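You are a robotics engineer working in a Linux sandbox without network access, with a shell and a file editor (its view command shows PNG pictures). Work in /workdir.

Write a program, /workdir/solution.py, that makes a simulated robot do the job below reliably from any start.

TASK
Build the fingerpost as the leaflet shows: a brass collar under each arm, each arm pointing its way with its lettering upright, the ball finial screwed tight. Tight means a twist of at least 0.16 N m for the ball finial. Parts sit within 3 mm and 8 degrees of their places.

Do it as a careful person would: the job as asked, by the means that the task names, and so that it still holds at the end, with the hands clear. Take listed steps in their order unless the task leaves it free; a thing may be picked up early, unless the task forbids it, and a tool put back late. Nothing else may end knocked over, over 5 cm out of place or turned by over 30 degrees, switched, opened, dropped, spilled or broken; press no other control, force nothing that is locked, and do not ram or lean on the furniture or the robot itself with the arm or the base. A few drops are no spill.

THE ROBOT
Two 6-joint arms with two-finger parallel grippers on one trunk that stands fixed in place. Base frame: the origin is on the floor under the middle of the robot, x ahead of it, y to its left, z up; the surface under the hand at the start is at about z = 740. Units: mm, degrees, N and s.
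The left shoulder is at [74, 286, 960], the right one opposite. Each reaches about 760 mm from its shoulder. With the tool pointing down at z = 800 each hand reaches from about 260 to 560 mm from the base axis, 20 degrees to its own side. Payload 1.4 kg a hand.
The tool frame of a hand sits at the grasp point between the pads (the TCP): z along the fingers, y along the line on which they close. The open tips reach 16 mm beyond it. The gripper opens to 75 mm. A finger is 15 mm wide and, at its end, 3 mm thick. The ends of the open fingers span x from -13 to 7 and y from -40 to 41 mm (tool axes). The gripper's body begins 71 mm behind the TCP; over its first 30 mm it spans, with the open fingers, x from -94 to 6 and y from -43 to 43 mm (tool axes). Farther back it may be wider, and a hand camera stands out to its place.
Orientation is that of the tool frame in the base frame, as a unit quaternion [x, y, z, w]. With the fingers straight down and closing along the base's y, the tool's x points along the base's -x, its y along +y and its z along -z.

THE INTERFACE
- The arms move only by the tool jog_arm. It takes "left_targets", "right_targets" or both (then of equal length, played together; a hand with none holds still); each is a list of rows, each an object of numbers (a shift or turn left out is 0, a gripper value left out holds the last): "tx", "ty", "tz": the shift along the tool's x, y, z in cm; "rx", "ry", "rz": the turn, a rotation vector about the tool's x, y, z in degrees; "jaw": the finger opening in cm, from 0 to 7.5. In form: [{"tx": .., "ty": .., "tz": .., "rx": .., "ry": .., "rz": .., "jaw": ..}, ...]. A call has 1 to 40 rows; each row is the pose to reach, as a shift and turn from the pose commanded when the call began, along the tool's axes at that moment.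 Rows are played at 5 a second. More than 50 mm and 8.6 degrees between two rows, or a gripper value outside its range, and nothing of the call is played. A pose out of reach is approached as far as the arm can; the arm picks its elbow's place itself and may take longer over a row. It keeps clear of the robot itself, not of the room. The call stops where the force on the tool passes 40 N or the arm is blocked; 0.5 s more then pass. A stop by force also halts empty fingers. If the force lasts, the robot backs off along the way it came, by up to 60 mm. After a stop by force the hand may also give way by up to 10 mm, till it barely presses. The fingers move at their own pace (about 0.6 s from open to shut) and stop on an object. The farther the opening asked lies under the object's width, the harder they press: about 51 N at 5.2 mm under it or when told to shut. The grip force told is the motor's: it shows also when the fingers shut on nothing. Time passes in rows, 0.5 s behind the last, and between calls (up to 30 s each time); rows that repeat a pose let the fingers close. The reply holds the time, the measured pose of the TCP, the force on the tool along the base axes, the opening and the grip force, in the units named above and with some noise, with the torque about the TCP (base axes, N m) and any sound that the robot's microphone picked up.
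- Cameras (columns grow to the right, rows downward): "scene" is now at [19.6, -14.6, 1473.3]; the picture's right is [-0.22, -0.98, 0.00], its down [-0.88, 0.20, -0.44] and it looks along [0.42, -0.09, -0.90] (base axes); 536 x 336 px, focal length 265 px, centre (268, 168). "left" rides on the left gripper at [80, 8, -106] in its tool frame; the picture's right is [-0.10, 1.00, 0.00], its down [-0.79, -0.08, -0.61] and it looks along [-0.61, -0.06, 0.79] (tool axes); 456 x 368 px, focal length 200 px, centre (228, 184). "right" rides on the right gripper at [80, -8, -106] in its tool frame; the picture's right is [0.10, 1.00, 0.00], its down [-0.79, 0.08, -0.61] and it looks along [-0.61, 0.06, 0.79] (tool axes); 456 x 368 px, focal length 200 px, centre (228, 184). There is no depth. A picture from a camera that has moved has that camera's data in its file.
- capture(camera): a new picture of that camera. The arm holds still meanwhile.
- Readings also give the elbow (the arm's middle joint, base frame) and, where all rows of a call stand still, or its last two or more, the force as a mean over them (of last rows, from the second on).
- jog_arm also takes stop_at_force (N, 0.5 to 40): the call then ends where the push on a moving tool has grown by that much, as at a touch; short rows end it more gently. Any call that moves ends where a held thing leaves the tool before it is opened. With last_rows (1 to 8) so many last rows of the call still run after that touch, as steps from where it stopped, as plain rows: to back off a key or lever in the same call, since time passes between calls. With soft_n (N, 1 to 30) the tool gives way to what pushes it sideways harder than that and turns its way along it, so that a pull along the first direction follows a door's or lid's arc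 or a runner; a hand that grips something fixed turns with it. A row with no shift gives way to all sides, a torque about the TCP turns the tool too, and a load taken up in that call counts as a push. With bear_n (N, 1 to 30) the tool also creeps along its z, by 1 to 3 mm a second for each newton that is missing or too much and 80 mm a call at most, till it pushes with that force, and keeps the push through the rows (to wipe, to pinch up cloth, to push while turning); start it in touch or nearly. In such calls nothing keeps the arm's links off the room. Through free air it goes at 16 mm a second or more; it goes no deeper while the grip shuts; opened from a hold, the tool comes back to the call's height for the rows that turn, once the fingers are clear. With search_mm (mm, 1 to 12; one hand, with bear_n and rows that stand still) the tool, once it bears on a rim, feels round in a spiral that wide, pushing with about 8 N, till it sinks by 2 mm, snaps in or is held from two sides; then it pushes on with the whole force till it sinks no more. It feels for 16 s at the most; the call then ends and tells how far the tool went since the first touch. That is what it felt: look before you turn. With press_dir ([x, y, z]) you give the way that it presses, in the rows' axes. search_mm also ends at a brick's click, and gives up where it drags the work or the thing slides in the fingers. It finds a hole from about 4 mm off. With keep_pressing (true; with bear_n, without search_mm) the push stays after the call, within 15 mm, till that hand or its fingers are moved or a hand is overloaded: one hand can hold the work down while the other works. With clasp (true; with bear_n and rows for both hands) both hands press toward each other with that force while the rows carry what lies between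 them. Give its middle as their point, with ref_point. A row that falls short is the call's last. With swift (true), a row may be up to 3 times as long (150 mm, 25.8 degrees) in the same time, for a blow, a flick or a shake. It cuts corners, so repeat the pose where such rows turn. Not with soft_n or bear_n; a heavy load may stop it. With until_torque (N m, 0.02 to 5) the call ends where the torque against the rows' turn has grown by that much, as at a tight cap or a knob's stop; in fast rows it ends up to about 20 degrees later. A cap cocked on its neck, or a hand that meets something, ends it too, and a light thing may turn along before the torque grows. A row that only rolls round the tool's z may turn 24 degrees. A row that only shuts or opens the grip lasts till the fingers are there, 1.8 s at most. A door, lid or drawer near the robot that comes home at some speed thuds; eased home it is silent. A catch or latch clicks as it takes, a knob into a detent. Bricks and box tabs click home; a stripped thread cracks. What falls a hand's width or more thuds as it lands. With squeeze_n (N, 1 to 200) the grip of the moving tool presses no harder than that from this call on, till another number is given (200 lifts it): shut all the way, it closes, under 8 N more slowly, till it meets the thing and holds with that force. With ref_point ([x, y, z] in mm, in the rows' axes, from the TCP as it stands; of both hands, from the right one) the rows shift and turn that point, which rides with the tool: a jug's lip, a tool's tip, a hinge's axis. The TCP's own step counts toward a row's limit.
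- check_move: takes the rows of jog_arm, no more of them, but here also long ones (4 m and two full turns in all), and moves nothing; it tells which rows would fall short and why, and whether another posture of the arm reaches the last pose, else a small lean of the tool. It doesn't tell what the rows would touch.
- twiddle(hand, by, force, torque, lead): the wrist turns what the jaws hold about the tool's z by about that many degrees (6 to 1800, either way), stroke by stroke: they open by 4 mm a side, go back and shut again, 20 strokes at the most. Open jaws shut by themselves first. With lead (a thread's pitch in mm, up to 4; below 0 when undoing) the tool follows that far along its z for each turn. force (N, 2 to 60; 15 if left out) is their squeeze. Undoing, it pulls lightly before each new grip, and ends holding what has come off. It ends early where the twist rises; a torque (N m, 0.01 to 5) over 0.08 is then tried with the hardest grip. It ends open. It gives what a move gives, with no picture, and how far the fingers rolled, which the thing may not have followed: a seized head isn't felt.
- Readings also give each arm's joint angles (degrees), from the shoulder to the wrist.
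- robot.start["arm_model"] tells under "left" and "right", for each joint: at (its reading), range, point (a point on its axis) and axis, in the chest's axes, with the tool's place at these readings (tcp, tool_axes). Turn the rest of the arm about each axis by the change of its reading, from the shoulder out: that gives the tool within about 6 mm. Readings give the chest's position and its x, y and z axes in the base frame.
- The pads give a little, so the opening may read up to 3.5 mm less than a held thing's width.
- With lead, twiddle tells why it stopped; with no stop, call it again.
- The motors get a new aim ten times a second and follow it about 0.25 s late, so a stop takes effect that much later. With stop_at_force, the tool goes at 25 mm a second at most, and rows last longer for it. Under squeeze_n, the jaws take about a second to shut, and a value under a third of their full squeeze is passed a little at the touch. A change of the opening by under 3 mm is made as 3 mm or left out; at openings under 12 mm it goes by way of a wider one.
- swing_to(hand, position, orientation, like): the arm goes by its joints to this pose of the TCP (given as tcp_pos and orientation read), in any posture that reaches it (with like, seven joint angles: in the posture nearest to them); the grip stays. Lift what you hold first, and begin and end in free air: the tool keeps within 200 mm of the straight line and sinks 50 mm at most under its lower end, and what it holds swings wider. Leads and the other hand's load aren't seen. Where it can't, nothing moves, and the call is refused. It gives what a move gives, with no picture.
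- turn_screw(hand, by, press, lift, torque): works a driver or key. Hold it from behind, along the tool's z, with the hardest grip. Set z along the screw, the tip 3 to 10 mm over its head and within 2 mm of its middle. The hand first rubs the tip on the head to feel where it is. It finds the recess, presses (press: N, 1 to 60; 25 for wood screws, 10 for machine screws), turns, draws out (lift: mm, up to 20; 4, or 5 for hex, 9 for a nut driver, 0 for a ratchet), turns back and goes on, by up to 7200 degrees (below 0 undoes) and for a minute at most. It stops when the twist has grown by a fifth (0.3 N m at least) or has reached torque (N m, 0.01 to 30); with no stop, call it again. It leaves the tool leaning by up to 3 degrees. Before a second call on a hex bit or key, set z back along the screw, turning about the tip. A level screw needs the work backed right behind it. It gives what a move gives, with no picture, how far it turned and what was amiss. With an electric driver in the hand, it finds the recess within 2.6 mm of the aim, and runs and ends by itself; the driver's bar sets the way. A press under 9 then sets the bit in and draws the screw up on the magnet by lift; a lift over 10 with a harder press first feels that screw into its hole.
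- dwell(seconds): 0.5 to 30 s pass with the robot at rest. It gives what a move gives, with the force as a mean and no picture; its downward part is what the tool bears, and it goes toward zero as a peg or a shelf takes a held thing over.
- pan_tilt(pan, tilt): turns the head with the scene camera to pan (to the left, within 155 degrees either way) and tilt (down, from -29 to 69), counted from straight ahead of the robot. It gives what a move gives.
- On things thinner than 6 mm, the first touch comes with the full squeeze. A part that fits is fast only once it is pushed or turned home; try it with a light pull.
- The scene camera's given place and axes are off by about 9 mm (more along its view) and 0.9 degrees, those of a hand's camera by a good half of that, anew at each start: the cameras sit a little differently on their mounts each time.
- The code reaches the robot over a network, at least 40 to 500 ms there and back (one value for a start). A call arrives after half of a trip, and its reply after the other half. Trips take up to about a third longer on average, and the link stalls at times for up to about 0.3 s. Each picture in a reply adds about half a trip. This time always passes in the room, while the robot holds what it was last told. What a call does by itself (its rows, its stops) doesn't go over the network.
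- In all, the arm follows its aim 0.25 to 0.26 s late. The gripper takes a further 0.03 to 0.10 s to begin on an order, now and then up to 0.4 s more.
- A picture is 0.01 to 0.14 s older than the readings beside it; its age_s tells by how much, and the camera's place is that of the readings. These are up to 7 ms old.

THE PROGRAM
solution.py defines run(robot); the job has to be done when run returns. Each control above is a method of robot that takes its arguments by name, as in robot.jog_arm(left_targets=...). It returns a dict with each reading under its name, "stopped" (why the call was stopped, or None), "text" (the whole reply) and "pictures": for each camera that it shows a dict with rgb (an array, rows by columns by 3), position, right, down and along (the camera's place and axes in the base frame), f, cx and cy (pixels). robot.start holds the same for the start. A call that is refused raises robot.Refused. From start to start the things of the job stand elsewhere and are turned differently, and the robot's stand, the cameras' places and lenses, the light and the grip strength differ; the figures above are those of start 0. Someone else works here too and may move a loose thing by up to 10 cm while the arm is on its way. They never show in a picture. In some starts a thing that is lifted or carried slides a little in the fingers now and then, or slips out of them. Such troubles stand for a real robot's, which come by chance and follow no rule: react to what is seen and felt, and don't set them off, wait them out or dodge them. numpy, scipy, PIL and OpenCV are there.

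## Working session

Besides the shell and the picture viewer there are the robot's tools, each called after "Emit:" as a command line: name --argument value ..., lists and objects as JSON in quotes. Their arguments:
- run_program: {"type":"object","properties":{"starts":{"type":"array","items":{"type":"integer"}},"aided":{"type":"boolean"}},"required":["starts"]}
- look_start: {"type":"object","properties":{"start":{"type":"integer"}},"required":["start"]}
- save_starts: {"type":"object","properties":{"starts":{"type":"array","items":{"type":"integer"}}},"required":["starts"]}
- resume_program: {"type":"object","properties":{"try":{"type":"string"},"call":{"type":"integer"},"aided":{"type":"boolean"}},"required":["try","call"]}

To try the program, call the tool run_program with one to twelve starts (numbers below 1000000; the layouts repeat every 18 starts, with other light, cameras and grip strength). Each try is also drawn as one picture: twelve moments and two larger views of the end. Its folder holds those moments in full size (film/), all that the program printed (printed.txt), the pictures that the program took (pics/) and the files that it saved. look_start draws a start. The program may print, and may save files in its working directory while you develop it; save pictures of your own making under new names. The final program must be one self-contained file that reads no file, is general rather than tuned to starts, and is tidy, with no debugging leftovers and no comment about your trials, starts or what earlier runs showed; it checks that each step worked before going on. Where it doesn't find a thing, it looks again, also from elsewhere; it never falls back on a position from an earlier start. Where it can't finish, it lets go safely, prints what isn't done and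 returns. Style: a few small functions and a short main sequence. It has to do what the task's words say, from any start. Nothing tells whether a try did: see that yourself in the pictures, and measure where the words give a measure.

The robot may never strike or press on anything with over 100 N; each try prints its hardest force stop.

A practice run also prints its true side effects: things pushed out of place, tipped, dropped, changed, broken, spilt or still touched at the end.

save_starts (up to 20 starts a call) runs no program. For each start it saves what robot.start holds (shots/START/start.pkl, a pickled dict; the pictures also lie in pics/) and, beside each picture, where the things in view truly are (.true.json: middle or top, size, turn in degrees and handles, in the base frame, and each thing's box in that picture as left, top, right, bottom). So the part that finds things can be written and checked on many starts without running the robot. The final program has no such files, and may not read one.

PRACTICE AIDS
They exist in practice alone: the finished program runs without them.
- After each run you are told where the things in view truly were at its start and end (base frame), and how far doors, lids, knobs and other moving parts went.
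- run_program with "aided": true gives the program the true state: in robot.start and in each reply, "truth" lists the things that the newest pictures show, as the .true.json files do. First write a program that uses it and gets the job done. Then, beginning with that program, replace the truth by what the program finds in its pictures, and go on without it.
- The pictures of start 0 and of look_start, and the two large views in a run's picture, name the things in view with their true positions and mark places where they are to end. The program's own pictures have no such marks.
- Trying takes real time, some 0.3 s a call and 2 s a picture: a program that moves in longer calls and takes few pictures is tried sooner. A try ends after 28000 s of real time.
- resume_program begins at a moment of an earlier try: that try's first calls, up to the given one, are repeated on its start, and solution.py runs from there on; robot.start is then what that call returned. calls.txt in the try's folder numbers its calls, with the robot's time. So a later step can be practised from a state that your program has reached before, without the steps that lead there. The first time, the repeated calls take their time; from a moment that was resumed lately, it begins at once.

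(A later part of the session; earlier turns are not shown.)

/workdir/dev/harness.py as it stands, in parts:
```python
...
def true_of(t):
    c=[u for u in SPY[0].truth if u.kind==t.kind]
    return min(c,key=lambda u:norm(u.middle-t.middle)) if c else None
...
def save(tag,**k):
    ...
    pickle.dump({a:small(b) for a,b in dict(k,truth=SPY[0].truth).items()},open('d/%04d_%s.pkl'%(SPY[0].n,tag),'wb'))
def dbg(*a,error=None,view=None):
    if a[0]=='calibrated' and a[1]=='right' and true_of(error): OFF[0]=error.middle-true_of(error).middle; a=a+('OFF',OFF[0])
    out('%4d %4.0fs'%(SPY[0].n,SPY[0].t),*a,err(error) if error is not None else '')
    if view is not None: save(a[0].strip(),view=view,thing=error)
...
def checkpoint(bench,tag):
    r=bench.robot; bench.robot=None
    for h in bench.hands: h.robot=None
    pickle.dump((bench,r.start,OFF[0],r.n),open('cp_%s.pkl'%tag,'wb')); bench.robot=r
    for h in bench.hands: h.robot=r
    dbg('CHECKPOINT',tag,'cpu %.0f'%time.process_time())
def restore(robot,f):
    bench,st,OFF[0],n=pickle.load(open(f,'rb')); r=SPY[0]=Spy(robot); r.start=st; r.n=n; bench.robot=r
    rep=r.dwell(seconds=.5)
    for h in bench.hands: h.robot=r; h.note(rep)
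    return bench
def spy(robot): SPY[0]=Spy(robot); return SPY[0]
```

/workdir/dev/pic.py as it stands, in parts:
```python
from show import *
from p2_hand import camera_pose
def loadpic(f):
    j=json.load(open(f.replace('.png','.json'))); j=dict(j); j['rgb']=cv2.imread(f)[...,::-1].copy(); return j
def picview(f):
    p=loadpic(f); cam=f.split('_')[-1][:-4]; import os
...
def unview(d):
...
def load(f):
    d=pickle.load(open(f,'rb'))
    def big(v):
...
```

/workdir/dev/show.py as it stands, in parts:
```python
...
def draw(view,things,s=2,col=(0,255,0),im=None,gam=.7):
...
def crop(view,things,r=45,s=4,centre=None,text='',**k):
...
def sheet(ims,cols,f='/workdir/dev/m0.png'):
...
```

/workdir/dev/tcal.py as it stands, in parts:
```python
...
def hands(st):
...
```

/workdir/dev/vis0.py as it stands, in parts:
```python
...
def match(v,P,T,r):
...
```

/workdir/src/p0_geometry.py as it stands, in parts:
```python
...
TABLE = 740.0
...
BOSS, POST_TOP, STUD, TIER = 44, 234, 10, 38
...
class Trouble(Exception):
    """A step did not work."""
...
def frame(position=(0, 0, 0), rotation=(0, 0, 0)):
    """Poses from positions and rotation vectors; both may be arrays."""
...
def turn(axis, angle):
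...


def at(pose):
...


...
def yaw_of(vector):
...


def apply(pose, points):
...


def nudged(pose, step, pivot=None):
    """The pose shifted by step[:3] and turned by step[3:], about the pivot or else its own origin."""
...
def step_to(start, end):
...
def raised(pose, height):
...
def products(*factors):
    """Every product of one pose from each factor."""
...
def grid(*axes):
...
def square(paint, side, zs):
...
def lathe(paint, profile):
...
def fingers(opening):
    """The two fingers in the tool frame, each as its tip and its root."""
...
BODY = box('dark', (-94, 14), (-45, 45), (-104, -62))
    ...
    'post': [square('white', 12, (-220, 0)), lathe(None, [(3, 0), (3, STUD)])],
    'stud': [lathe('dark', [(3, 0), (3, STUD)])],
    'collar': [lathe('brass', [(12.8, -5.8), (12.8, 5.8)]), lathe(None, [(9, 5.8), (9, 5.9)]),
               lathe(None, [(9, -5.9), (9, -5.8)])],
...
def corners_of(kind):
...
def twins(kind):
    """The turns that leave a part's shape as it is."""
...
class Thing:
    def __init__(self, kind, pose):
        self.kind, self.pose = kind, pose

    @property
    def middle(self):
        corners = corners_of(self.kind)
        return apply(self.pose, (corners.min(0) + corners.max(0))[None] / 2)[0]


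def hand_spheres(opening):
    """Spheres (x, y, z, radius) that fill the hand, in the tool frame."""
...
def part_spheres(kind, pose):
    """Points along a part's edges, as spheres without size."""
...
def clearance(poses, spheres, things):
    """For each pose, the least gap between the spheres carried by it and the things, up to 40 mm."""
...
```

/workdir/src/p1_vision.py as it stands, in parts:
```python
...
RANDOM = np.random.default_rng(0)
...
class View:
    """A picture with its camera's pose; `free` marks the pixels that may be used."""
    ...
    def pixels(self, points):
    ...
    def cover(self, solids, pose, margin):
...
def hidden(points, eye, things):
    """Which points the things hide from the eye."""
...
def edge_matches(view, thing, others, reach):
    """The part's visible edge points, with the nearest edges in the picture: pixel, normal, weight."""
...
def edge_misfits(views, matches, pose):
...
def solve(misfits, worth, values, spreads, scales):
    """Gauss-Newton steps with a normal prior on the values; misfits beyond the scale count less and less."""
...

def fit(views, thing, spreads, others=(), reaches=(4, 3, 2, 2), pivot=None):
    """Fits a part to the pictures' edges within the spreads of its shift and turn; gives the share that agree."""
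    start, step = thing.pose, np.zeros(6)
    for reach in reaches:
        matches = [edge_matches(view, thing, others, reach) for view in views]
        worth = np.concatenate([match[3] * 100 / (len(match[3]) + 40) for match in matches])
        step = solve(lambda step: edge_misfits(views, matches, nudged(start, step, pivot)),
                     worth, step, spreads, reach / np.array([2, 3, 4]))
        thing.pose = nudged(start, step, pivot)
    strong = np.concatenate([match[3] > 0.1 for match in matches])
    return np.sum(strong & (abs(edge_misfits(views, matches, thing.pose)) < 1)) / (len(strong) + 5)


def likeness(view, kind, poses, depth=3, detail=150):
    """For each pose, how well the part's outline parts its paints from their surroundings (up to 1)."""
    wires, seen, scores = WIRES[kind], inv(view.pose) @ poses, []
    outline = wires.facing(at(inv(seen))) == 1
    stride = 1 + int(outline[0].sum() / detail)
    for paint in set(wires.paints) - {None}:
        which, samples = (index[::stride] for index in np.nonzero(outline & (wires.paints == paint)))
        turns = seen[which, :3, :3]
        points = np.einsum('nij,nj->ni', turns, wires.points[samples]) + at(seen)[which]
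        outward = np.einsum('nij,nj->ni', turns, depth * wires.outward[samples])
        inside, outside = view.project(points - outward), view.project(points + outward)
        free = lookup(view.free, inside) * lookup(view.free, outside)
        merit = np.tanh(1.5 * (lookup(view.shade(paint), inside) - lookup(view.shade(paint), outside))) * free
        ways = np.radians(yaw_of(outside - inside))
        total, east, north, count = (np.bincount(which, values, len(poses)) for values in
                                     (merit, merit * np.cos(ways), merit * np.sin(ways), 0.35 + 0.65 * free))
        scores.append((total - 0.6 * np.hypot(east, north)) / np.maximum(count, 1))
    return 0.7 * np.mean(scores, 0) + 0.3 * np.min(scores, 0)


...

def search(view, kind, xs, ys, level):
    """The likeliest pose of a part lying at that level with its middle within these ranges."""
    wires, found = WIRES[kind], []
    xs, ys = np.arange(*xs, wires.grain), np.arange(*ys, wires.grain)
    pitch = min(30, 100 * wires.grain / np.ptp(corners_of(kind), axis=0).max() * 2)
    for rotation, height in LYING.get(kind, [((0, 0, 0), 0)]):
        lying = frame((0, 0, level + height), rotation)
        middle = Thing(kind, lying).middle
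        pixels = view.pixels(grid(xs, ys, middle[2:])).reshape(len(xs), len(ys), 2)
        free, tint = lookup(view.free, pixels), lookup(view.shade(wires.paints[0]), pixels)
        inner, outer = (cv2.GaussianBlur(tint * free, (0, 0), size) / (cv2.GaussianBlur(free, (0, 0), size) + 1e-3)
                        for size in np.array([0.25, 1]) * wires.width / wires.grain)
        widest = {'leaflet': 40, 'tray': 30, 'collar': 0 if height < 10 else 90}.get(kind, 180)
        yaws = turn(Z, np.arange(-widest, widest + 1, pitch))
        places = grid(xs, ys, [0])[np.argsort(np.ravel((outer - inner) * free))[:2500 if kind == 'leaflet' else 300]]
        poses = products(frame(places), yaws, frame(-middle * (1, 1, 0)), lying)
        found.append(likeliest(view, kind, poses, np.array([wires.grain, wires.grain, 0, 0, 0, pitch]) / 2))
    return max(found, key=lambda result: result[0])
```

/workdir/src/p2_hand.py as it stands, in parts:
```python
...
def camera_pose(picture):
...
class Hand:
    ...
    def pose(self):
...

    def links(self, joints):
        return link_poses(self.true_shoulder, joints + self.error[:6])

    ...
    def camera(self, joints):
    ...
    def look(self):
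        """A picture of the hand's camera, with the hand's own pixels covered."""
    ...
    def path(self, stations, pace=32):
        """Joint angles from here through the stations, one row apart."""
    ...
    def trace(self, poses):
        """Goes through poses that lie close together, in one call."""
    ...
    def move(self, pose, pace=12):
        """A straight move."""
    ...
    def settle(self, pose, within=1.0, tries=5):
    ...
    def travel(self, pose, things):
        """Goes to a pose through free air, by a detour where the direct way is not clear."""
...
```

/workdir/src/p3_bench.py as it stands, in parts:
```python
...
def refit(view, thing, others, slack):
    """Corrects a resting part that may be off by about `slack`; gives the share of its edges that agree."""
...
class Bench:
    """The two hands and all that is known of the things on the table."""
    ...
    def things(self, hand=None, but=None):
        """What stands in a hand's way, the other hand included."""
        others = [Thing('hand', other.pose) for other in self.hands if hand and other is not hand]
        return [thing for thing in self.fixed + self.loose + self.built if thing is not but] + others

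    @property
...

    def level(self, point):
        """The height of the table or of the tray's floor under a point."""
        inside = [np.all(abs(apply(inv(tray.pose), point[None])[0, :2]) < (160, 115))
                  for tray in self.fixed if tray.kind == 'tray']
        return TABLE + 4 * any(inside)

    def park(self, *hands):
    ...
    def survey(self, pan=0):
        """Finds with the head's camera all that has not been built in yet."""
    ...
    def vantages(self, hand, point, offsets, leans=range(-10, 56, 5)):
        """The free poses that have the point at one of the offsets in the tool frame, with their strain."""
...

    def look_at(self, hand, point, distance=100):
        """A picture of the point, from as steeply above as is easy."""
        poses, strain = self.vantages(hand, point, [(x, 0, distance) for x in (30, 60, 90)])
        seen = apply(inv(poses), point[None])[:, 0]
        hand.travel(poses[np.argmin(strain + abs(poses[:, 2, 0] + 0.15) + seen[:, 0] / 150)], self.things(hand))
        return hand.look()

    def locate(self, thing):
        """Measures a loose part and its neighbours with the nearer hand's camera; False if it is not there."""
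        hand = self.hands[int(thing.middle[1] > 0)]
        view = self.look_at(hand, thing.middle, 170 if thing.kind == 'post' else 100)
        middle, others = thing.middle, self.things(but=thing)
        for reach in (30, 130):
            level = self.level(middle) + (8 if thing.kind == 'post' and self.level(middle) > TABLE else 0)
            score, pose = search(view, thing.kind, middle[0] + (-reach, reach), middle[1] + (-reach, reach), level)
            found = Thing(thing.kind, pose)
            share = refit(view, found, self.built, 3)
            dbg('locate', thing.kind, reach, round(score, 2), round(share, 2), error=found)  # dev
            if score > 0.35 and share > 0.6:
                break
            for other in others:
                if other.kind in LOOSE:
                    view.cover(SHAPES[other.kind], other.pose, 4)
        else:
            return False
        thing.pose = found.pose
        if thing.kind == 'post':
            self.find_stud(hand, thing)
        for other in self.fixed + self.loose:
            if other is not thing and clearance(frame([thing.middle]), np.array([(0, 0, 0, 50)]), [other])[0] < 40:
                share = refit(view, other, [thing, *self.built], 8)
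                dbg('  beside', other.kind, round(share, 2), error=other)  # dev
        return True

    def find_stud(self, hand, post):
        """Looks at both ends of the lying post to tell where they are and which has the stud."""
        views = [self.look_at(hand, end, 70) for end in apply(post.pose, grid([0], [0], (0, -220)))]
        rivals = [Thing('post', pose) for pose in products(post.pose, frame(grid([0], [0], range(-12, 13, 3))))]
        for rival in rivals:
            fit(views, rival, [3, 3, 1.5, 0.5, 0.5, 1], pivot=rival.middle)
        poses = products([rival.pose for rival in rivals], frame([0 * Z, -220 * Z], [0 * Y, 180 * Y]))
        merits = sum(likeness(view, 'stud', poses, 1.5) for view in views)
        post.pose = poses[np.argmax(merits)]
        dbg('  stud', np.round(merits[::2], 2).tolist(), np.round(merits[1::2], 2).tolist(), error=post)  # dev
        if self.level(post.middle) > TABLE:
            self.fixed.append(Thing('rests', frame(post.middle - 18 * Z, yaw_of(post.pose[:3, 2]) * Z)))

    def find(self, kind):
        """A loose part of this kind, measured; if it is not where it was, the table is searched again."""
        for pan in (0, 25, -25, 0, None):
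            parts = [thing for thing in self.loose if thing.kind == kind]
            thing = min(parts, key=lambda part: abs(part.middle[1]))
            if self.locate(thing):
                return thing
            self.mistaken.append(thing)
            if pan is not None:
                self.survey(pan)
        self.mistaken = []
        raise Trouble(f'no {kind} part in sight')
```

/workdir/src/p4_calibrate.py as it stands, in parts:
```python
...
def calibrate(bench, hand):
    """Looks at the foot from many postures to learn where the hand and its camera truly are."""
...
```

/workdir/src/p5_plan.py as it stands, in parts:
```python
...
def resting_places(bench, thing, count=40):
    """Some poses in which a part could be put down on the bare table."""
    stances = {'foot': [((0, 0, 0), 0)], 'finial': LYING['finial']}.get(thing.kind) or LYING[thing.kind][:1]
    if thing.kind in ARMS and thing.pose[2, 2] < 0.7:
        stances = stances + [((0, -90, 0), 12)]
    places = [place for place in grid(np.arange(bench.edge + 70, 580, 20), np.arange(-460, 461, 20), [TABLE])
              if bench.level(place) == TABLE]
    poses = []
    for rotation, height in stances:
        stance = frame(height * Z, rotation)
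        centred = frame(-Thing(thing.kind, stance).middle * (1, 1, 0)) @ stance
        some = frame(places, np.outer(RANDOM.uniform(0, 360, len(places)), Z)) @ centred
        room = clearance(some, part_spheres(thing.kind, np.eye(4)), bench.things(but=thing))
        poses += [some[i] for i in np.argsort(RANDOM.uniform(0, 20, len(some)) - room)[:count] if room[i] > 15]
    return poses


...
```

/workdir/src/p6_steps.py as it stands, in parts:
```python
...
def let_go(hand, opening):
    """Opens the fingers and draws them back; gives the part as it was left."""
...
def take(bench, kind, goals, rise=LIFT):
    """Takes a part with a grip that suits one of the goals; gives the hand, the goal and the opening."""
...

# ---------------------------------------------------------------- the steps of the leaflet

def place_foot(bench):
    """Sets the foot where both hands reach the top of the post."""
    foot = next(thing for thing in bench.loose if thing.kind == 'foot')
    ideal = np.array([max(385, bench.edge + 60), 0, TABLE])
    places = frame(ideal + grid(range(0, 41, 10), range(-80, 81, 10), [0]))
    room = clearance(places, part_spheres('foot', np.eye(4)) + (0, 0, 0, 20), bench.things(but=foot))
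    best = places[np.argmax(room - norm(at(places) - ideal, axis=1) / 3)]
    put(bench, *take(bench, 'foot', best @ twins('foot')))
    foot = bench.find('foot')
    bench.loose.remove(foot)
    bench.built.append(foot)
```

View /workdir/dev/m0.png

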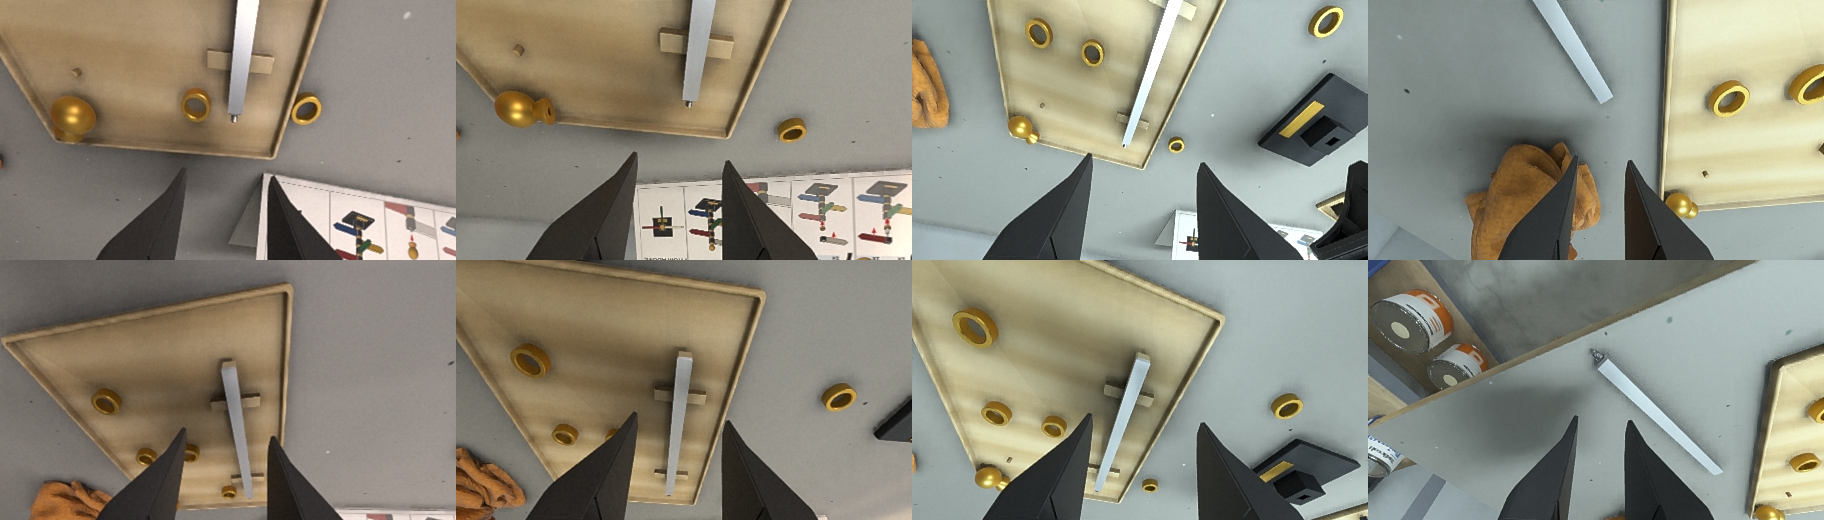

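```bash
cd /workdir/dev; export OMP_NUM_THREADS=1; cat >> pic.py <<'E'
def cpload(run,tag):
    import p3_bench
    b,st,off,n=pickle.load(open('/workdir/runs/%s/cp_%s.pkl'%(run,tag),'rb')); b.start=st; b.off=off; return b
def calview(b,f,opening=75):
    p=loadpic(f); h=b.hands[int('left' in f)]; h.read_pose=camera_pose(p)@inv(h.mount)
    v=View(p,h.camera(h.joints),b.start['pictures'][h.name]); v.cover(fingers(opening)+[BODY],h.pose,3); return v
E
cat > t.py <<'E'
from pic import *
from p3_bench import *
ims=[]
for s,idx,m,lv in((0,(-3,-2,-1),(388,-340),752),(3,(-5,-4,-3),(488,-290),752),(16,(-9,-8,-7),(452,-190),752),(16,(-5,-4,-3),(449,-418),740)):
    b=cpload('022_start%d'%s,'foot'); f=sorted(glob.glob(f'../runs/022_start{s}/pics/*.png')); V=[calview(b,f[i],60) for i in idx]
    post=Thing('post',search(V[0],'post',m[0]+np.array((-30,30)),m[1]+np.array((-30,30)),lv)[1]); refit(V[0],post,[],3)
    views=V[1:]
    for view in views: view.cover([square(None,12,(-195,-25))],post.pose,4)
    rivals=[Thing('post',pose) for pose in products(post.pose,frame([0*Z,-220*Z],[0*Y,180*Y]),frame(grid([0],[0],range(-15,16,3))))]
    sh=np.array([fit(views,r,[3,3,1.5,.5,.5,1],pivot=r.middle) for r in rivals])
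    print(s,np.round(sh[:11],2).tolist(),np.round(sh[11:],2).tolist()); best=rivals[sh.argmax()]; print('   ',best.middle-b.off,best.pose[:3,2])
    for v in views:
        e=min(apply(best.pose,grid([0],[0],(0,-220))),key=lambda p:norm(v.pixels(p[None])[0]-(228,110))); ims.append(crop(v,[best],25,6,e))
sheet(ims,4)
E
python t.py
```

```text
0 [0.5, 0.53, 0.5, 0.6, 0.63, 0.71, 0.65, 0.62, 0.48, 0.48, 0.37] [0.42, 0.57, 0.66, 0.64, 0.87, 0.88, 0.71, 0.57, 0.59, 0.53, 0.52]
    [ 387.  -341.2  759.3] [ 1.  0. -0.]
3 [0.59, 0.62, 0.61, 0.61, 0.87, 0.81, 0.84, 0.69, 0.59, 0.58, 0.54] [0.46, 0.58, 0.54, 0.58, 0.65, 0.71, 0.67, 0.56, 0.44, 0.44, 0.31]
    [ 485.1 -289.4  758.9] [ 1. -0.  0.]
16 [0.51, 0.36, 0.44, 0.53, 0.67, 0.65, 0.67, 0.65, 0.49, 0.4, 0.41] [0.47, 0.46, 0.61, 0.73, 0.74, 0.77, 0.77, 0.47, 0.51, 0.36, 0.36]
    [ 451.4 -193.6  757.5] [ 1.  0. -0.]
16 [0.47, 0.42, 0.35, 0.32, 0.27, 0.29, 0.24, 0.23, 0.16, 0.22, 0.22] [0.25, 0.26, 0.18, 0.18, 0.2, 0.2, 0.2, 0.23, 0.28, 0.32, 0.38]
    [ 399.4 -445.4  746.2] [ 0.9  0.4 -0. ]
```

View /workdir/dev/m0.png

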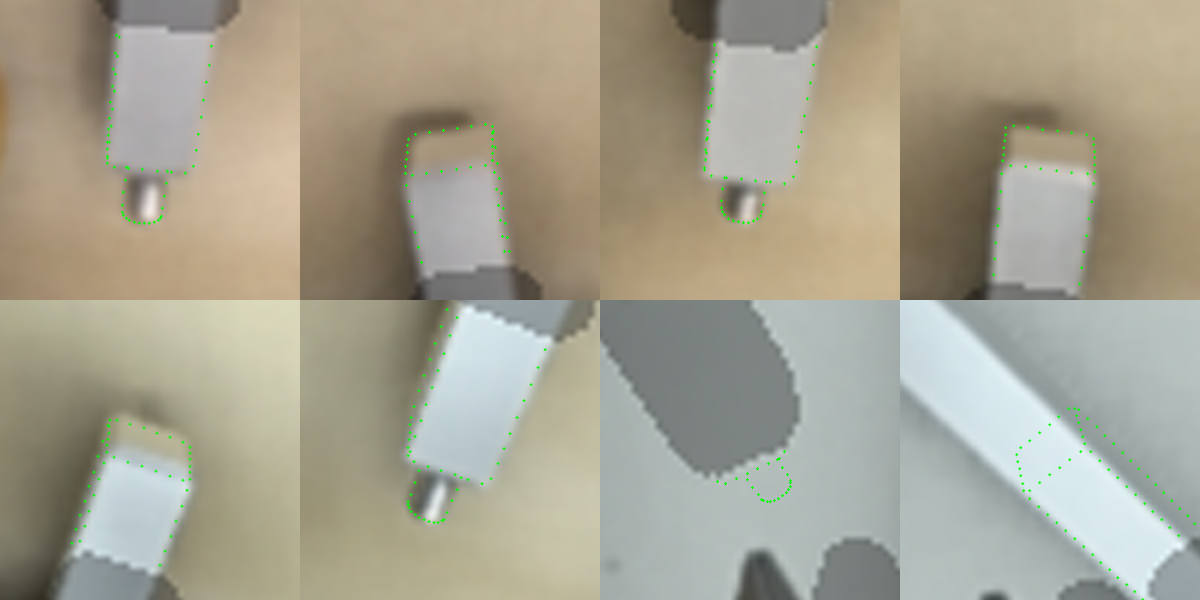

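```bash
cd /workdir/src; cat > /workdir/dev/ed.py <<'E'
def sub(f,a,b):
    f='/workdir/src/'+f; s=open(f).read(); assert s.count(a)==1,(f,a,s.count(a)); open(f,'w').write(s.replace(a,b))
def between(f,a,z,b):
    "replace from a up to (not including) z; z=None: to the end"
    f='/workdir/src/'+f; s=open(f).read(); assert s.count(a)==1,(f,a,s.count(a)); i=s.index(a); j=len(s) if z is None else s.index(z,i+len(a)); open(f,'w').write(s[:i]+b+s[j:])
E
cd ../dev; python - <<'E'
from ed import *
sub('p0_geometry.py',"""    'stud': [lathe('dark', [(3, 0), (3, STUD)])],
""","")
between('p3_bench.py',"    def find_stud(","    def find(self, kind)",'''    def find_stud(self, hand, post):
        """Looks at each end of the lying post to tell where it is and whether it has the stud."""
        both_ways = products(post.pose, frame([0 * Z, -220 * Z], [0 * Y, 180 * Y]))
        shares, poses = [], []
        for end in at(both_ways):
            view = self.look_at(hand, end, 70)
            view.cover([square(None, 12, (-195, -25))], post.pose, 4)
            rivals = [Thing('post', pose) for pose in products(both_ways, frame(grid([0], [0], range(-15, 16, 3))))]
            shares.append([fit([view], rival, [3, 3, 1.5, 0.5, 0.5, 1], pivot=end) for rival in rivals])
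            poses.append([rival.pose for rival in rivals])
        shares, poses = np.reshape(shares, (2, 2, -1)), np.reshape(poses, (2, 2, -1, 4, 4))
        way = shares.max(2).sum(0).argmax()
        one, other = poses[(0, 1), way, shares[:, way].argmax(1)]
        post.pose = nudged(one, step_to(one, other) / 2)
        dbg('  stud', shares.max(2).round(2).tolist(), step_to(one, other), error=post)  # dev
        if self.level(post.middle) > TABLE:
            self.fixed.append(Thing('rests', frame(post.middle - 18 * Z, yaw_of(post.pose[:3, 2]) * Z)))

''')
between('p3_bench.py',"    @property\n    def edge","    def level(",'''    @property
    def room(self):
        """The corners of a rectangle that is surely table: it spans the trays."""
        middles = np.array([thing.middle[:2] for thing in self.fixed if thing.kind == 'tray'])
        return middles.min(0) - (160, 115), middles.max(0) + (160, 115)

''')
between('p5_plan.py',"    places = [place for","    poses = []","""    near, far = bench.room
    places = [place for place in grid(np.arange(near[0] + 70, 580, 20), np.arange(near[1], far[1], 20), [TABLE])
              if bench.level(place) == TABLE]
""")
sub('p5_plan.py',"""        room = clearance(some, part_spheres(thing.kind, np.eye(4)), bench.things(but=thing))
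""","""        spheres = part_spheres(thing.kind, np.eye(4))
        spread = apply(some, spheres[:, :3])[..., :2]
        room = np.minimum(clearance(some, spheres, bench.things(but=thing)),
                          np.minimum(spread - near, far - spread).min((1, 2)) + 15)
""")
sub('p6_steps.py',"bench.edge + 60","bench.room[0][0] + 60")
E
cd ..; grep -n "edge" src/p[3-6]*.py | grep -v "edge_\|edges"
```

```text
(no output)
```

```bash
cd /workdir/dev; export OMP_NUM_THREADS=1; cat > t.py <<'E'
from pic import *
from p6_steps import *
import glob
ims=[]
for s in (3,16):
    d=load(glob.glob(f'../runs/022_start{s}/d/*hover.pkl')[0]); b=cpload('022_start%d'%s,'post')
    ims.append(draw(d['view'],[d['thing'],b.built[0]],2))
sheet(ims,2)
E
python t.py
```

```text
(no output)
```

View /workdir/dev/m0.png

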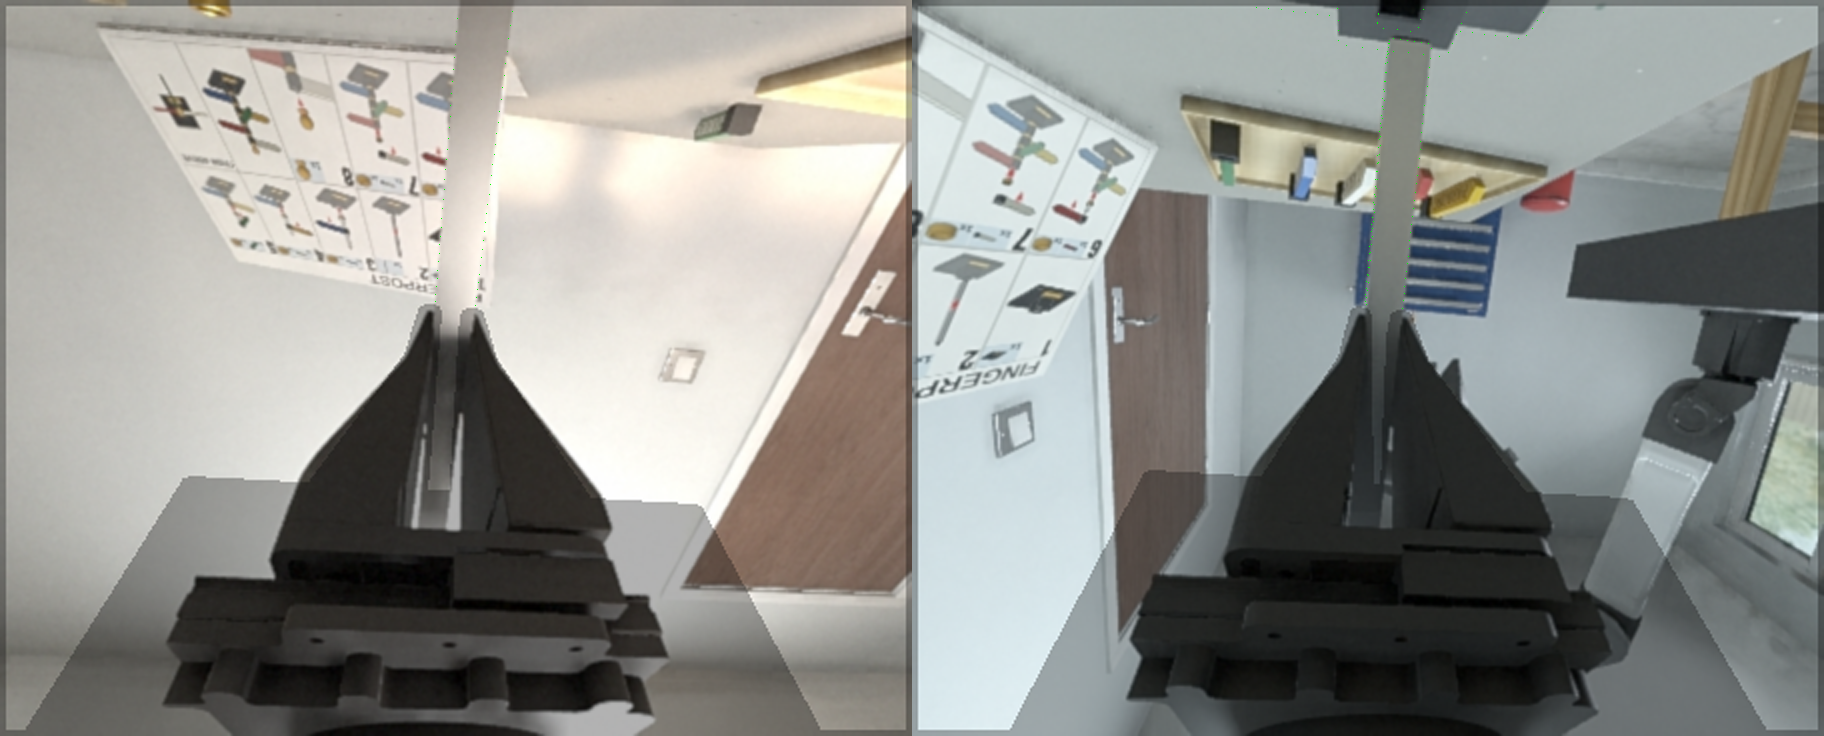

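```bash
cd /workdir/dev; python - <<'E'
from ed import *
between('p1_vision.py',"def fit(views","def likeness(",'''def fit(views, thing, spreads, others=(), reaches=(4, 3, 2, 2), pivot=None, step=np.zeros(6)):
    """Fits a part to the pictures' edges within the spreads of its shift and turn; gives the share that agree."""
    start = thing.pose
    thing.pose = nudged(start, step, pivot)
    for reach in reaches:
        matches = [edge_matches(view, thing, others, reach) for view in views]
        worth = np.concatenate([match[3] * 100 / (len(match[3]) + 40) for match in matches])
        step = solve(lambda step: edge_misfits(views, matches, nudged(start, step, pivot)),
                     worth, step, spreads, reach / np.array([2, 3, 4]))
        thing.pose = nudged(start, step, pivot)
    strong = np.concatenate([match[3] > 0.1 for match in matches])
    return np.sum(strong & (abs(edge_misfits(views, matches, thing.pose)) < 1)) / (len(strong) + 5)


''')
sub('p1_vision.py',"def search(view",'''def measure(views, thing, spreads, others=(), pivot=None):
    """Like `fit`, from many starts: for a part that may be off by more than its edges are apart."""
    pivot = at(thing.pose) if pivot is None else pivot
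    steps = RANDOM.normal(0, 1, (500, 6)) * spreads
    looks = sum(likeness(view, thing.kind, nudged(thing.pose, steps, pivot), 2.5, 60) for view in views)
    results = []
    for step in (np.zeros(6), *steps[np.argsort(-looks)[:6]], *steps[:8] * (1, 1, 1, 0.3, 0.3, 0.3)):
        rival = Thing(thing.kind, thing.pose)
        share = fit(views, rival, spreads, others, (4, 3, 2, 1.5), pivot, step)
        moved = step_to(frame(pivot), rival.pose @ inv(thing.pose) @ frame(pivot))
        results.append((share - 0.006 * np.sum((moved / spreads) ** 2), rival.pose))
    share, thing.pose = max(results, key=lambda result: result[0])
    return share


def search(view''')
sub('p3_bench.py','''        others = [Thing('hand', other.pose) for other in self.hands if hand and other is not hand]
        return [thing for thing in self.fixed + self.loose + self.built if thing is not but] + others
''','''        things = [thing for thing in self.fixed + self.loose + self.built if thing is not but]
        if hand:
            things += [Thing('hand', self.other(hand).pose)] + [self.other(hand).load] * bool(self.other(hand).held)
        return things

    def other(self, hand):
        return self.left if hand is self.right else self.right
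''')
sub('p2_hand.py','''    def links(self, joints):''','''    @property
    def load(self):
        """The held part in the base frame."""
        return self.held and Thing(self.held.kind, self.pose @ self.held.pose)

    def holding_at(self, pose):
        """The tool's pose that brings the held part to this pose."""
        return pose @ inv(self.held.pose)

    def links(self, joints):''')
between('p6_steps.py',"# ---------------------------------------------------------------- the steps of","def place_foot",'''# ---------------------------------------------------------------- fitting parts together

def side_views(bench, hand, point):
    """Two pictures of the point under the held part, about at right angles, with the holding hand covered."""
    watcher, views = bench.other(hand), []
    poses, strain = bench.vantages(watcher, point, [(50, 0, 30), (55, 0, 60), (60, 0, 100)], range(35, 66, 10))
    rays = point - at(poses @ watcher.mount)
    around, screens = point + grid((-12, 12), (-12, 12), (0, 20)), [Thing('hand', hand.pose)]
    costs = strain + norm(rays, axis=1) / 50 + [4 * hidden(around, point - ray, screens).mean() for ray in rays]
    ways = np.radians(yaw_of(rays))
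    if hand.held.kind == 'post':
        pairs = costs + costs[:, None] + 6 * np.cos(ways - ways[:, None]) ** 2
        chosen = np.unravel_index(pairs.argmin(), pairs.shape)
    else:
        chosen = [np.argmin(costs + 6 * np.cos(ways - np.radians(yaw_of(point - at(hand.pose @ hand.mount)))) ** 2)]
    for index in chosen:
        watcher.travel(poses[index], bench.things(watcher))
        views.append(watcher.look())
        views[-1].cover(fingers(hand.opening) + [BODY], hand.pose, 4)
    dbg('  views', [(round(np.degrees(ways[i])), round(norm(rays[i])), round(costs[i], 1)) for i in chosen], 'own', yaw_of(point - at(hand.pose @ hand.mount)).round())  # dev
    return views + [hand.look()] * (len(views) < 2) if len(views) < 2 else views


def align(bench, hand, base, point):
    """Measures the held part against the base, whose socket is at the point; gives the correction."""
    views, part = side_views(bench, hand, point), hand.load
    save('align', views=views, part=part, base=base, point=point, built=bench.built, tool=hand.pose)  # dev
    others = [thing for thing in bench.built if thing is not base]
    for view in views:
        seen = Thing(base.kind, base.pose)
        share = measure([view], seen, [3.5, 3.5, 2, 0.7, 0.7, 3], others + [part], point)
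        dbg('  base', base.kind, round(share, 2), step_to(frame(point), seen.pose @ inv(base.pose) @ frame(point)))  # dev
        if share < 0.4:
            raise Trouble(f'the {base.kind} part is not where it was')
        view.pose = frame(point - apply(seen.pose @ inv(base.pose), point[None])[0]) @ view.pose
    share = measure(views, part, [4, 4, 3, 2.5, 2.5, 2.5], bench.built, point + 15 * Z)
    step = step_to(frame(point + 15 * Z), part.pose @ inv(hand.load.pose) @ frame(point + 15 * Z))
    dbg('  part', part.kind, round(share, 2), step, rel=(part, base))  # dev
    if share < 0.4:
        raise Trouble(f'the {part.kind} part is not seen in the fingers')
    hand.held.pose = inv(hand.pose) @ part.pose
    return step


# ---------------------------------------------------------------- the steps of the leaflet

''')
s=open('harness.py').read()
s=s.replace("def dbg(*a,error=None,view=None):\n","def dbg(*a,error=None,view=None,rel=None):\n    if rel and true_of(rel[0]) and true_of(rel[1]): a=a+('REL',(rel[0].middle-rel[1].middle)-(true_of(rel[0]).middle-true_of(rel[1]).middle),'true',(at(true_of(rel[0]).pose)-at(true_of(rel[1]).pose)))\n")
open('harness.py','w').write(s)
E
cd ..; cat > solution.py <<'E'
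import sys; sys.path.insert(0,'/workdir/dev')
from harness import *
from p6_steps import *
def run(robot):
    b=restore(robot,'/workdir/runs/022_start16/cp_post.pkl'); hand=b.right; foot=b.built[0]; goal=b.goal
    point=at(foot.pose)+BOSS*Z
    for k in range(2):
        align(b,hand,foot,point)
        hand.settle(hand.holding_at(raised(goal,38)),0.6); dbg('settled',step_to(hand.load.pose,raised(goal,38)))
    checkpoint(b,'aligned')
    for off in((0,0),(1,0),(0,1.5),(-2,0),(0,-3),(3,3),(0,0)):
        tgt=frame((*off,0))@goal
        hand.settle(hand.holding_at(raised(tgt,36)),0.5); e=step_to(tgt,hand.load.pose)
        hand.trace(raised(hand.pose,-np.arange(3,22,3.)))
        dbg('try',off,e[:3],'->',step_to(goal,hand.load.pose),hand.force)
        hand.trace(raised(hand.pose,np.arange(5,26,5.)))
    print(open('log.txt').read())
E
```

```text
(no output)
```

Emit:
resume_program --try "runs/022_start16" --call 119 --aided true

```text
start 16: the program ran to its end; ended at 262 s after 64 calls; force stops 0; side effects: fp post is still touched; picture: runs/023_start16/film.png
truly, at the start (base frame, mm): iron signpost foot middle [462.0, -4.0, 762.0], turned -12.0 degrees; square post middle [452.0, -193.0, 758.0], turned 93.0 degrees; brass collar middle [334.0, -37.0, 746.0], turned 78.0 degrees; blue sign arm middle [490.0, 409.0, 757.0], turned -101.0 degrees; brass collar middle [369.0, -328.0, 750.0], turned 93.0 degrees; yellow sign arm middle [319.0, 443.0, 757.0], turned -101.0 degrees; brass collar middle [456.0, -263.0, 750.0], turned 93.0 degrees; green sign arm middle [562.0, 380.0, 757.0], turned 75.0 degrees; brass collar middle [459.0, -323.0, 750.0], turned 93.0 degrees; red sign arm middle [376.0, 432.0, 757.0], turned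 -101.0 degrees; brass collar middle [537.0, -105.0, 746.0], turned 95.0 degrees; white sign arm middle [433.0, 420.0, 757.0], turned -101.0 degrees; ball finial middle [594.0, -341.0, 759.0], turned 44.0 degrees; collar tray middle [456.0, -258.0, 746.0], turned -87.0 degrees; sign arm tray middle [433.0, 419.0, 746.0], turned -101.0 degrees
truly, at the end (base frame, mm): iron signpost foot middle [425.0, 79.0, 762.0], turned 0.0 degrees; square post middle [423.0, 77.0, 901.0], turned -179.0 degrees; brass collar middle [334.0, -37.0, 746.0], turned 78.0 degrees; blue sign arm middle [490.0, 409.0, 757.0], turned -101.0 degrees; brass collar middle [369.0, -328.0, 750.0], turned 93.0 degrees; yellow sign arm middle [319.0, 443.0, 757.0], turned -101.0 degrees; brass collar middle [456.0, -263.0, 750.0], turned 93.0 degrees; green sign arm middle [562.0, 380.0, 757.0], turned 75.0 degrees; brass collar middle [459.0, -323.0, 750.0], turned 93.0 degrees; red sign arm middle [376.0, 432.0, 757.0], turned -101.0 degrees; brass collar middle [537.0, -105.0, 746.0], turned 95.0 degrees; white sign arm middle [433.0, 420.0, 757.0], turned -101.0 degrees; ball finial middle [594.0, -341.0, 759.0], turned 30.0 degrees; sign arm tray middle [433.0, 419.0, 746.0], turned -101.0 degrees; collar tray middle [456.0, -258.0, 746.0], turned -87.0 degrees; fingerpost leaflet middle [768.0, 212.0, 873.0], turned -81.0 degrees
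 124  196s   views [(-92, 207, np.float64(4.4)), (-77, 207, np.float64(4.2))] own 92.0 
 124  196s   base foot 0.93 [ 0.9 -3.  -1.8  0.2 -0.4 -0.3] 
 124  196s   base foot 0.88 [ 0.9 -2.  -1.8  0.3 -0.1 -0.6] 
 124  196s   part post 0.89 [-0.5  4.4  0.8 -0.3 -1.6 -0.6] REL [0.  0.9 1.7] true [ -4.    6.7 274.9] 
 129  201s settled [-0.2  0.5  1.  -0.  -0.3 -0. ] 
 133  204s   views [(-92, 207, np.float64(4.2)), (-77, 207, np.float64(4.2))] own 93.0 
 133  204s   base foot 0.91 [ 1.  -2.1 -1.8  0.3 -0.3 -0.5] 
 133  204s   base foot 0.86 [ 1.8 -1.1 -1.6  0.4 -0.1 -0.2] 
 133  204s   part post 0.88 [-0.1  0.8 -0.5  0.9  0.1 -0.7] REL [-0.  -0.1  1.4] true [ -1.   -0.2 269. ] 
 135  207s settled [-0.3  0.2 -0.5  0.  -0.1  0.2] 
 135  207s CHECKPOINT aligned cpu 3 
 141  213s try (0, 0) [ 0.1 -0.2 34.1] -> [ 0.8  1.3 18.1  0.1  0.2  0.2] [-0.2 -0.2 -0.2] 
 147  220s try (1, 0) [-0.4  0.  36.2] -> [ 2.   1.6 30.2  1.1 -2.1  0.4] [-0.4 -0.3  2.7] 
 154  228s try (0, 1.5) [-0.4  0.1 35.7] -> [ 0.2  2.5 20.   0.  -0.   0. ] [ 0.9 -1.1  0.5] 
 161  236s try (-2, 0) [ 0.5 -1.1 37.6] -> [-0.4 -1.1 28.9  1.  -0.5  0.1] [-1.1 -0.8  3.3] 
 168  244s try (0, -3) [ 0.5  0.  37.3] -> [ 1.3 -2.9 21.2  0.9 -0.1  0.4] [2.2 2.  0.9] 
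 175  252s try (3, 3) [ 0.2 -0.5 35.3] -> [ 2.8  3.7 29.9  1.7 -1.3  0.5] [-1.6 -1.   3.4] 
 182  260s try (0, 0) [-0.3 -0.1 35.4] -> [ 0.2 -0.1 18.5  0.3 -0.1  0.3] [-1.1 -0.4  1. ]
```

```bash
cd /workdir; cat > solution.py <<'E'
import sys; sys.path.insert(0,'/workdir/dev')
from harness import *
from p6_steps import *
def run(robot):
    b=restore(robot,'/workdir/runs/023_start16/cp_aligned.pkl'); hand=b.right; foot=b.built[0]; goal=b.goal
    for off in((2,0),(-2.5,1),(0,3.5),(3,-3),(0,-4),(-3,-3)):
        tgt=frame((*off,0))@goal
        hand.settle(hand.holding_at(raised(tgt,36)),0.7); e=step_to(tgt,hand.load.pose)
        hand.trace(raised(hand.pose,-np.arange(3,13,3.)))
        dbg('try',off,e[:3],'->',step_to(goal,hand.load.pose),hand.force)
        try: hand.jog([{}],bear_n=8,search_mm=6,press_dir=(-hand.pose[2,:3]).tolist())
        except Trouble as e: dbg(e)
        dbg('   searched',step_to(goal,hand.load.pose),hand.force)
        hand.trace(raised(hand.pose,np.linspace(0,44-step_to(goal,hand.load.pose)[2],9)[1:]))
    print(open('log.txt').read())
E
```

```text
(no output)
```

Emit:
resume_program --try "runs/023_start16" --call 135 --aided true

```text
start 16: the program ran to its end; ended at 333 s after 47 calls; force stops 0; side effects: fp post is still touched; picture: runs/024_start16/film.png
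truly, at the start (base frame, mm): iron signpost foot middle [462.0, -4.0, 762.0], turned -12.0 degrees; square post middle [452.0, -193.0, 758.0], turned 93.0 degrees; brass collar middle [334.0, -37.0, 746.0], turned 78.0 degrees; blue sign arm middle [490.0, 409.0, 757.0], turned -101.0 degrees; brass collar middle [369.0, -328.0, 750.0], turned 93.0 degrees; yellow sign arm middle [319.0, 443.0, 757.0], turned -101.0 degrees; brass collar middle [456.0, -263.0, 750.0], turned 93.0 degrees; green sign arm middle [562.0, 380.0, 757.0], turned 75.0 degrees; brass collar middle [459.0, -323.0, 750.0], turned 93.0 degrees; red sign arm middle [376.0, 432.0, 757.0], turned -101.0 degrees; brass collar middle [537.0, -105.0, 746.0], turned 95.0 degrees; white sign arm middle [433.0, 420.0, 757.0], turned -101.0 degrees; ball finial middle [594.0, -341.0, 759.0], turned 44.0 degrees; collar tray middle [456.0, -258.0, 746.0], turned -87.0 degrees; sign arm tray middle [433.0, 419.0, 746.0], turned -101.0 degrees
truly, at the end (base frame, mm): iron signpost foot middle [424.0, 71.0, 762.0], turned 1.0 degrees; square post middle [416.0, 86.0, 876.0], turned -176.0 degrees; brass collar middle [334.0, -37.0, 746.0], turned 78.0 degrees; blue sign arm middle [490.0, 409.0, 757.0], turned -101.0 degrees; brass collar middle [369.0, -328.0, 750.0], turned 93.0 degrees; yellow sign arm middle [319.0, 443.0, 757.0], turned -101.0 degrees; brass collar middle [456.0, -263.0, 750.0], turned 93.0 degrees; green sign arm middle [562.0, 380.0, 757.0], turned 75.0 degrees; red sign arm middle [376.0, 432.0, 757.0], turned -101.0 degrees; white sign arm middle [433.0, 420.0, 757.0], turned -101.0 degrees; sign arm tray middle [433.0, 419.0, 746.0], turned -101.0 degrees; collar tray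 middle [456.0, -258.0, 746.0], turned -87.0 degrees; fingerpost leaflet middle [768.0, 212.0, 873.0], turned -81.0 degrees
) [-0.6  0.7 35.8] -> [ 0.9  1.1 30.5  0.8 -0.9  0.2] [-1.7 -2.2  2.9] 
      [143] the right tool went since the first touch: [-9.2, 7.6, -31.3] | stopped in row 1 (right hand): it sank and bears again, or is held from two sides; the commanded pose is now the measured one
 143  227s stopped in row 1 (right hand): it sank and bears again, or is held from two sides; the commanded pose is now the measured one 
 143  227s    searched [-14.2  -8.1  -2.   10.1  -6.    5. ] [ 0.5  0.  -0.4] 
 150  235s try (-2.5, 1) [-1.   0.1 36. ] -> [-1.7  0.5 29.7  0.5 -0.5 -0. ] [-0.1  0.7 -2.7] 
      [151] the right tool went since the first touch: [-1.3, -0.2, -1.6]
 151  254s    searched [ -4.4 -23.   -4.1   8.5  -2.3   5.5] [1.5 9.3 7. ] 
 158  263s try (0, 3.5) [ 0.1  0.9 38.3] -> [-0.2  5.2 30.8  0.7 -1.   0.1] [ 6.   1.7 -1.3] 
      [159] the right tool went since the first touch: [-1.3, 6.7, -30.1] | stopped in row 1 (right hand): it sank and bears again, or is held from two sides; the commanded pose is now the measured one
 159  269s stopped in row 1 (right hand): it sank and bears again, or is held from two sides; the commanded pose is now the measured one 
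 159  269s    searched [-2.   9.7  0.3  4.6 -2.7  2.6] [ 1.2  0.4 -0.4] 
 164  275s try (3, -3) [ 0.1  0.5 36. ] -> [ 2.4 -4.5 30.5  0.6 -0.7  0.2] [-5.6 -1.6 -0.2] 
      [165] the right tool went since the first touch: [-8.2, 1.0, -32.3] | stopped in row 1 (right hand): it sank and bears again, or is held from two sides; the commanded pose is now the measured one
 165  287s stopped in row 1 (right hand): it sank and bears again, or is held from two sides; the commanded pose is now the measured one 
 165  287s    searched [-13.3 -21.4  -3.2  10.9  -6.    5.6] [0.6 0.5 0.1] 
 172  295s try (0, -4) [ 0.6  0.2 38.5] -> [ 0.2 -3.6 30.3  0.4 -0.3 -0. ] [ 1.7 -0.5  2.3] 
      [173] the right tool went since the first touch: [-1.6, 8.9, -31.1] | stopped in row 1 (right hand): it sank and bears again, or is held from two sides; the commanded pose is now the measured one
 173  301s stopped in row 1 (right hand): it sank and bears again, or is held from two sides; the commanded pose is now the measured one 
 173  301s    searched [-3.5 -4.8 -0.7  7.5 -3.3  2.7] [1.9 1.7 0. ] 
 180  310s try (-3, -3) [ 1.  -0.8 38.4] -> [-2.8 -2.7 30.5  0.6 -0.8  0.1] [0.5 0.3 1.1] 
      [181] the right tool went since the first touch: [-0.5, -0.2, -1.9]
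 181  331s    searched [-17.2  -8.2  -6.5   8.3  -8.2   4.3] [-0.3  1.5  5.7]
```

```bash
cd /workdir/dev; python - <<'E'
from ed import *
between('p6_steps.py',"# ---------------------------------------------------------------- the steps of","def place_foot",'''def enter(bench, hand, base, socket, goal):
    """Brings the held part down on the base until it has sunk onto or into the socket."""
    kind = hand.held.kind
    rim = raised(goal, socket[2] - corners_of(kind)[:, 2].min() - at(goal)[2])
    hand.travel(hand.holding_at(raised(rim, 30)), bench.things(hand))
    for attempt in range(7):
        hand.settle(hand.holding_at(raised(rim, HOVER)), 1.5, 3)
        step = align(bench, hand, base, socket)
        if attempt < 2 and max(norm(step[:3]) / 5, norm(step[3:]) / 3) > 1:
            continue
        aim = hand.holding_at(nudged(rim, RANDOM.normal(0, 0.2 * attempt, 6) * (1, 1, 0, 0, 0, 3)))
        for height in (17, 13, 10, 7, 4, 2, 0):
            hand.move(raised(aim, height))
        dbg('  at rim', step_to(rim, hand.load.pose), hand.force)  # dev
        phases = np.linspace(0, 4 * np.pi, 13)[1:]
        swell = np.sin(phases / 4)
        hand.trace(nudged(hand.pose, np.c_[2 * swell * np.cos(phases), 2 * swell * np.sin(phases), -np.minimum(2 * phases, 10),
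                                           0 * phases, 0 * phases, 3 * swell * np.sin(phases)], socket))
        dbg('  pressed', step_to(rim, hand.load.pose), hand.force)  # dev
        if at(rim)[2] - at(hand.load.pose)[2] > (1.8 if kind == 'finial' else 4):
            return
        hand.trace(raised(hand.pose, np.array([10, 20, 28])))
    raise Trouble(f'the {kind} part does not go on')


def check_seat(bench, hand, part):
    """Makes sure by a look from the side that the part sits in its place."""
    joint = at(part.pose) if part.kind != 'post' else at(bench.built[0].pose) + BOSS * Z
    seen, view = Thing(part.kind, part.pose), bench.look_at(hand, at(part.pose), 70, 50)
    share = measure([view], seen, [2.5, 2.5, 3, 0.7, 0.7, 3], [thing for thing in bench.built if thing is not part])
    dbg('  seat', part.kind, round(share, 2), step_to(part.pose, seen.pose), error=seen, view=view)  # dev


def slip_on(bench, kind, base, socket, seat):
    """Takes a part, enters it at the socket, guides it toward its seat and lets it go."""
    rim = socket[2] - corners_of(kind)[:, 2].min()
    release = max(at(seat)[2], rim - 50)
    goals = raised(seat, release - at(seat)[2]) @ twins(kind)
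    hand, goal, opening = take(bench, kind, goals, rim + 30 - release)
    enter(bench, hand, base, socket, goal)
    hand.move(hand.holding_at(goal), 6)
    dbg('  lowered', step_to(goal, hand.load.pose), hand.force)  # dev
    let_go(hand, opening)
    bench.built.append(Thing(kind, raised(goal, at(seat)[2] - release)))
    check_seat(bench, hand, bench.built[-1])


# ---------------------------------------------------------------- the steps of the leaflet

''')
sub('p6_steps.py',"def side_views(","HOVER = 22  # how far above its socket a part is measured\n\n\ndef side_views(")
sub('p6_steps.py',"    return views + [hand.look()] * (len(views) < 2) if len(views) < 2 else views\n","    return views if len(views) == 2 else views + [hand.look()]\n")
sub('p6_steps.py',"np.argmax(room - norm","np.argmax(np.minimum(room, 15) - norm")
between('p3_bench.py',"    def look_at(","    def locate(",'''    def look_at(self, hand, point, distance=100, lean=10):
        """A picture of the point, with the tool leaning by about that much if that is easy."""
        poses, strain = self.vantages(hand, point, [(x, 0, distance) for x in (30, 60, 90)])
        aside = apply(inv(poses), point[None])[:, 0, 0]
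        costs = strain + abs(poses[:, 2, 0] + np.sin(np.radians(lean))) + aside / 150
        hand.travel(poses[np.argmin(costs)], self.things(hand))
        return hand.look()

''')
sub('p3_bench.py',"key=lambda part: abs(part.middle[1]))","key=lambda part: norm(part.middle[:2] - (380, 0)))")
E
cd ..; cat > solution.py <<'E'
import sys; sys.path.insert(0,'/workdir/dev')
from harness import *
from p6_steps import *
def run(robot):
    b=Bench(spy(robot)); b.survey()
    for h in b.hands: calibrate(b,h); b.park()
    place_foot(b); checkpoint(b,'foot')
    foot=b.built[0]
    slip_on(b,'post',foot,at(foot.pose)+BOSS*Z,raised(foot.pose,POST_TOP)); checkpoint(b,'post')
    post=b.built[1]
    for i,(c,a) in enumerate(ARMS.items()):
        slip_on(b,'collar',post,at(post.pose),raised(foot.pose,BOSS+TIER*i+6))
        slip_on(b,c,post,at(post.pose),raised(foot.pose,BOSS+TIER*i+25)@turn(Z,a)); checkpoint(b,c)
E
```

```text
(no output)
```

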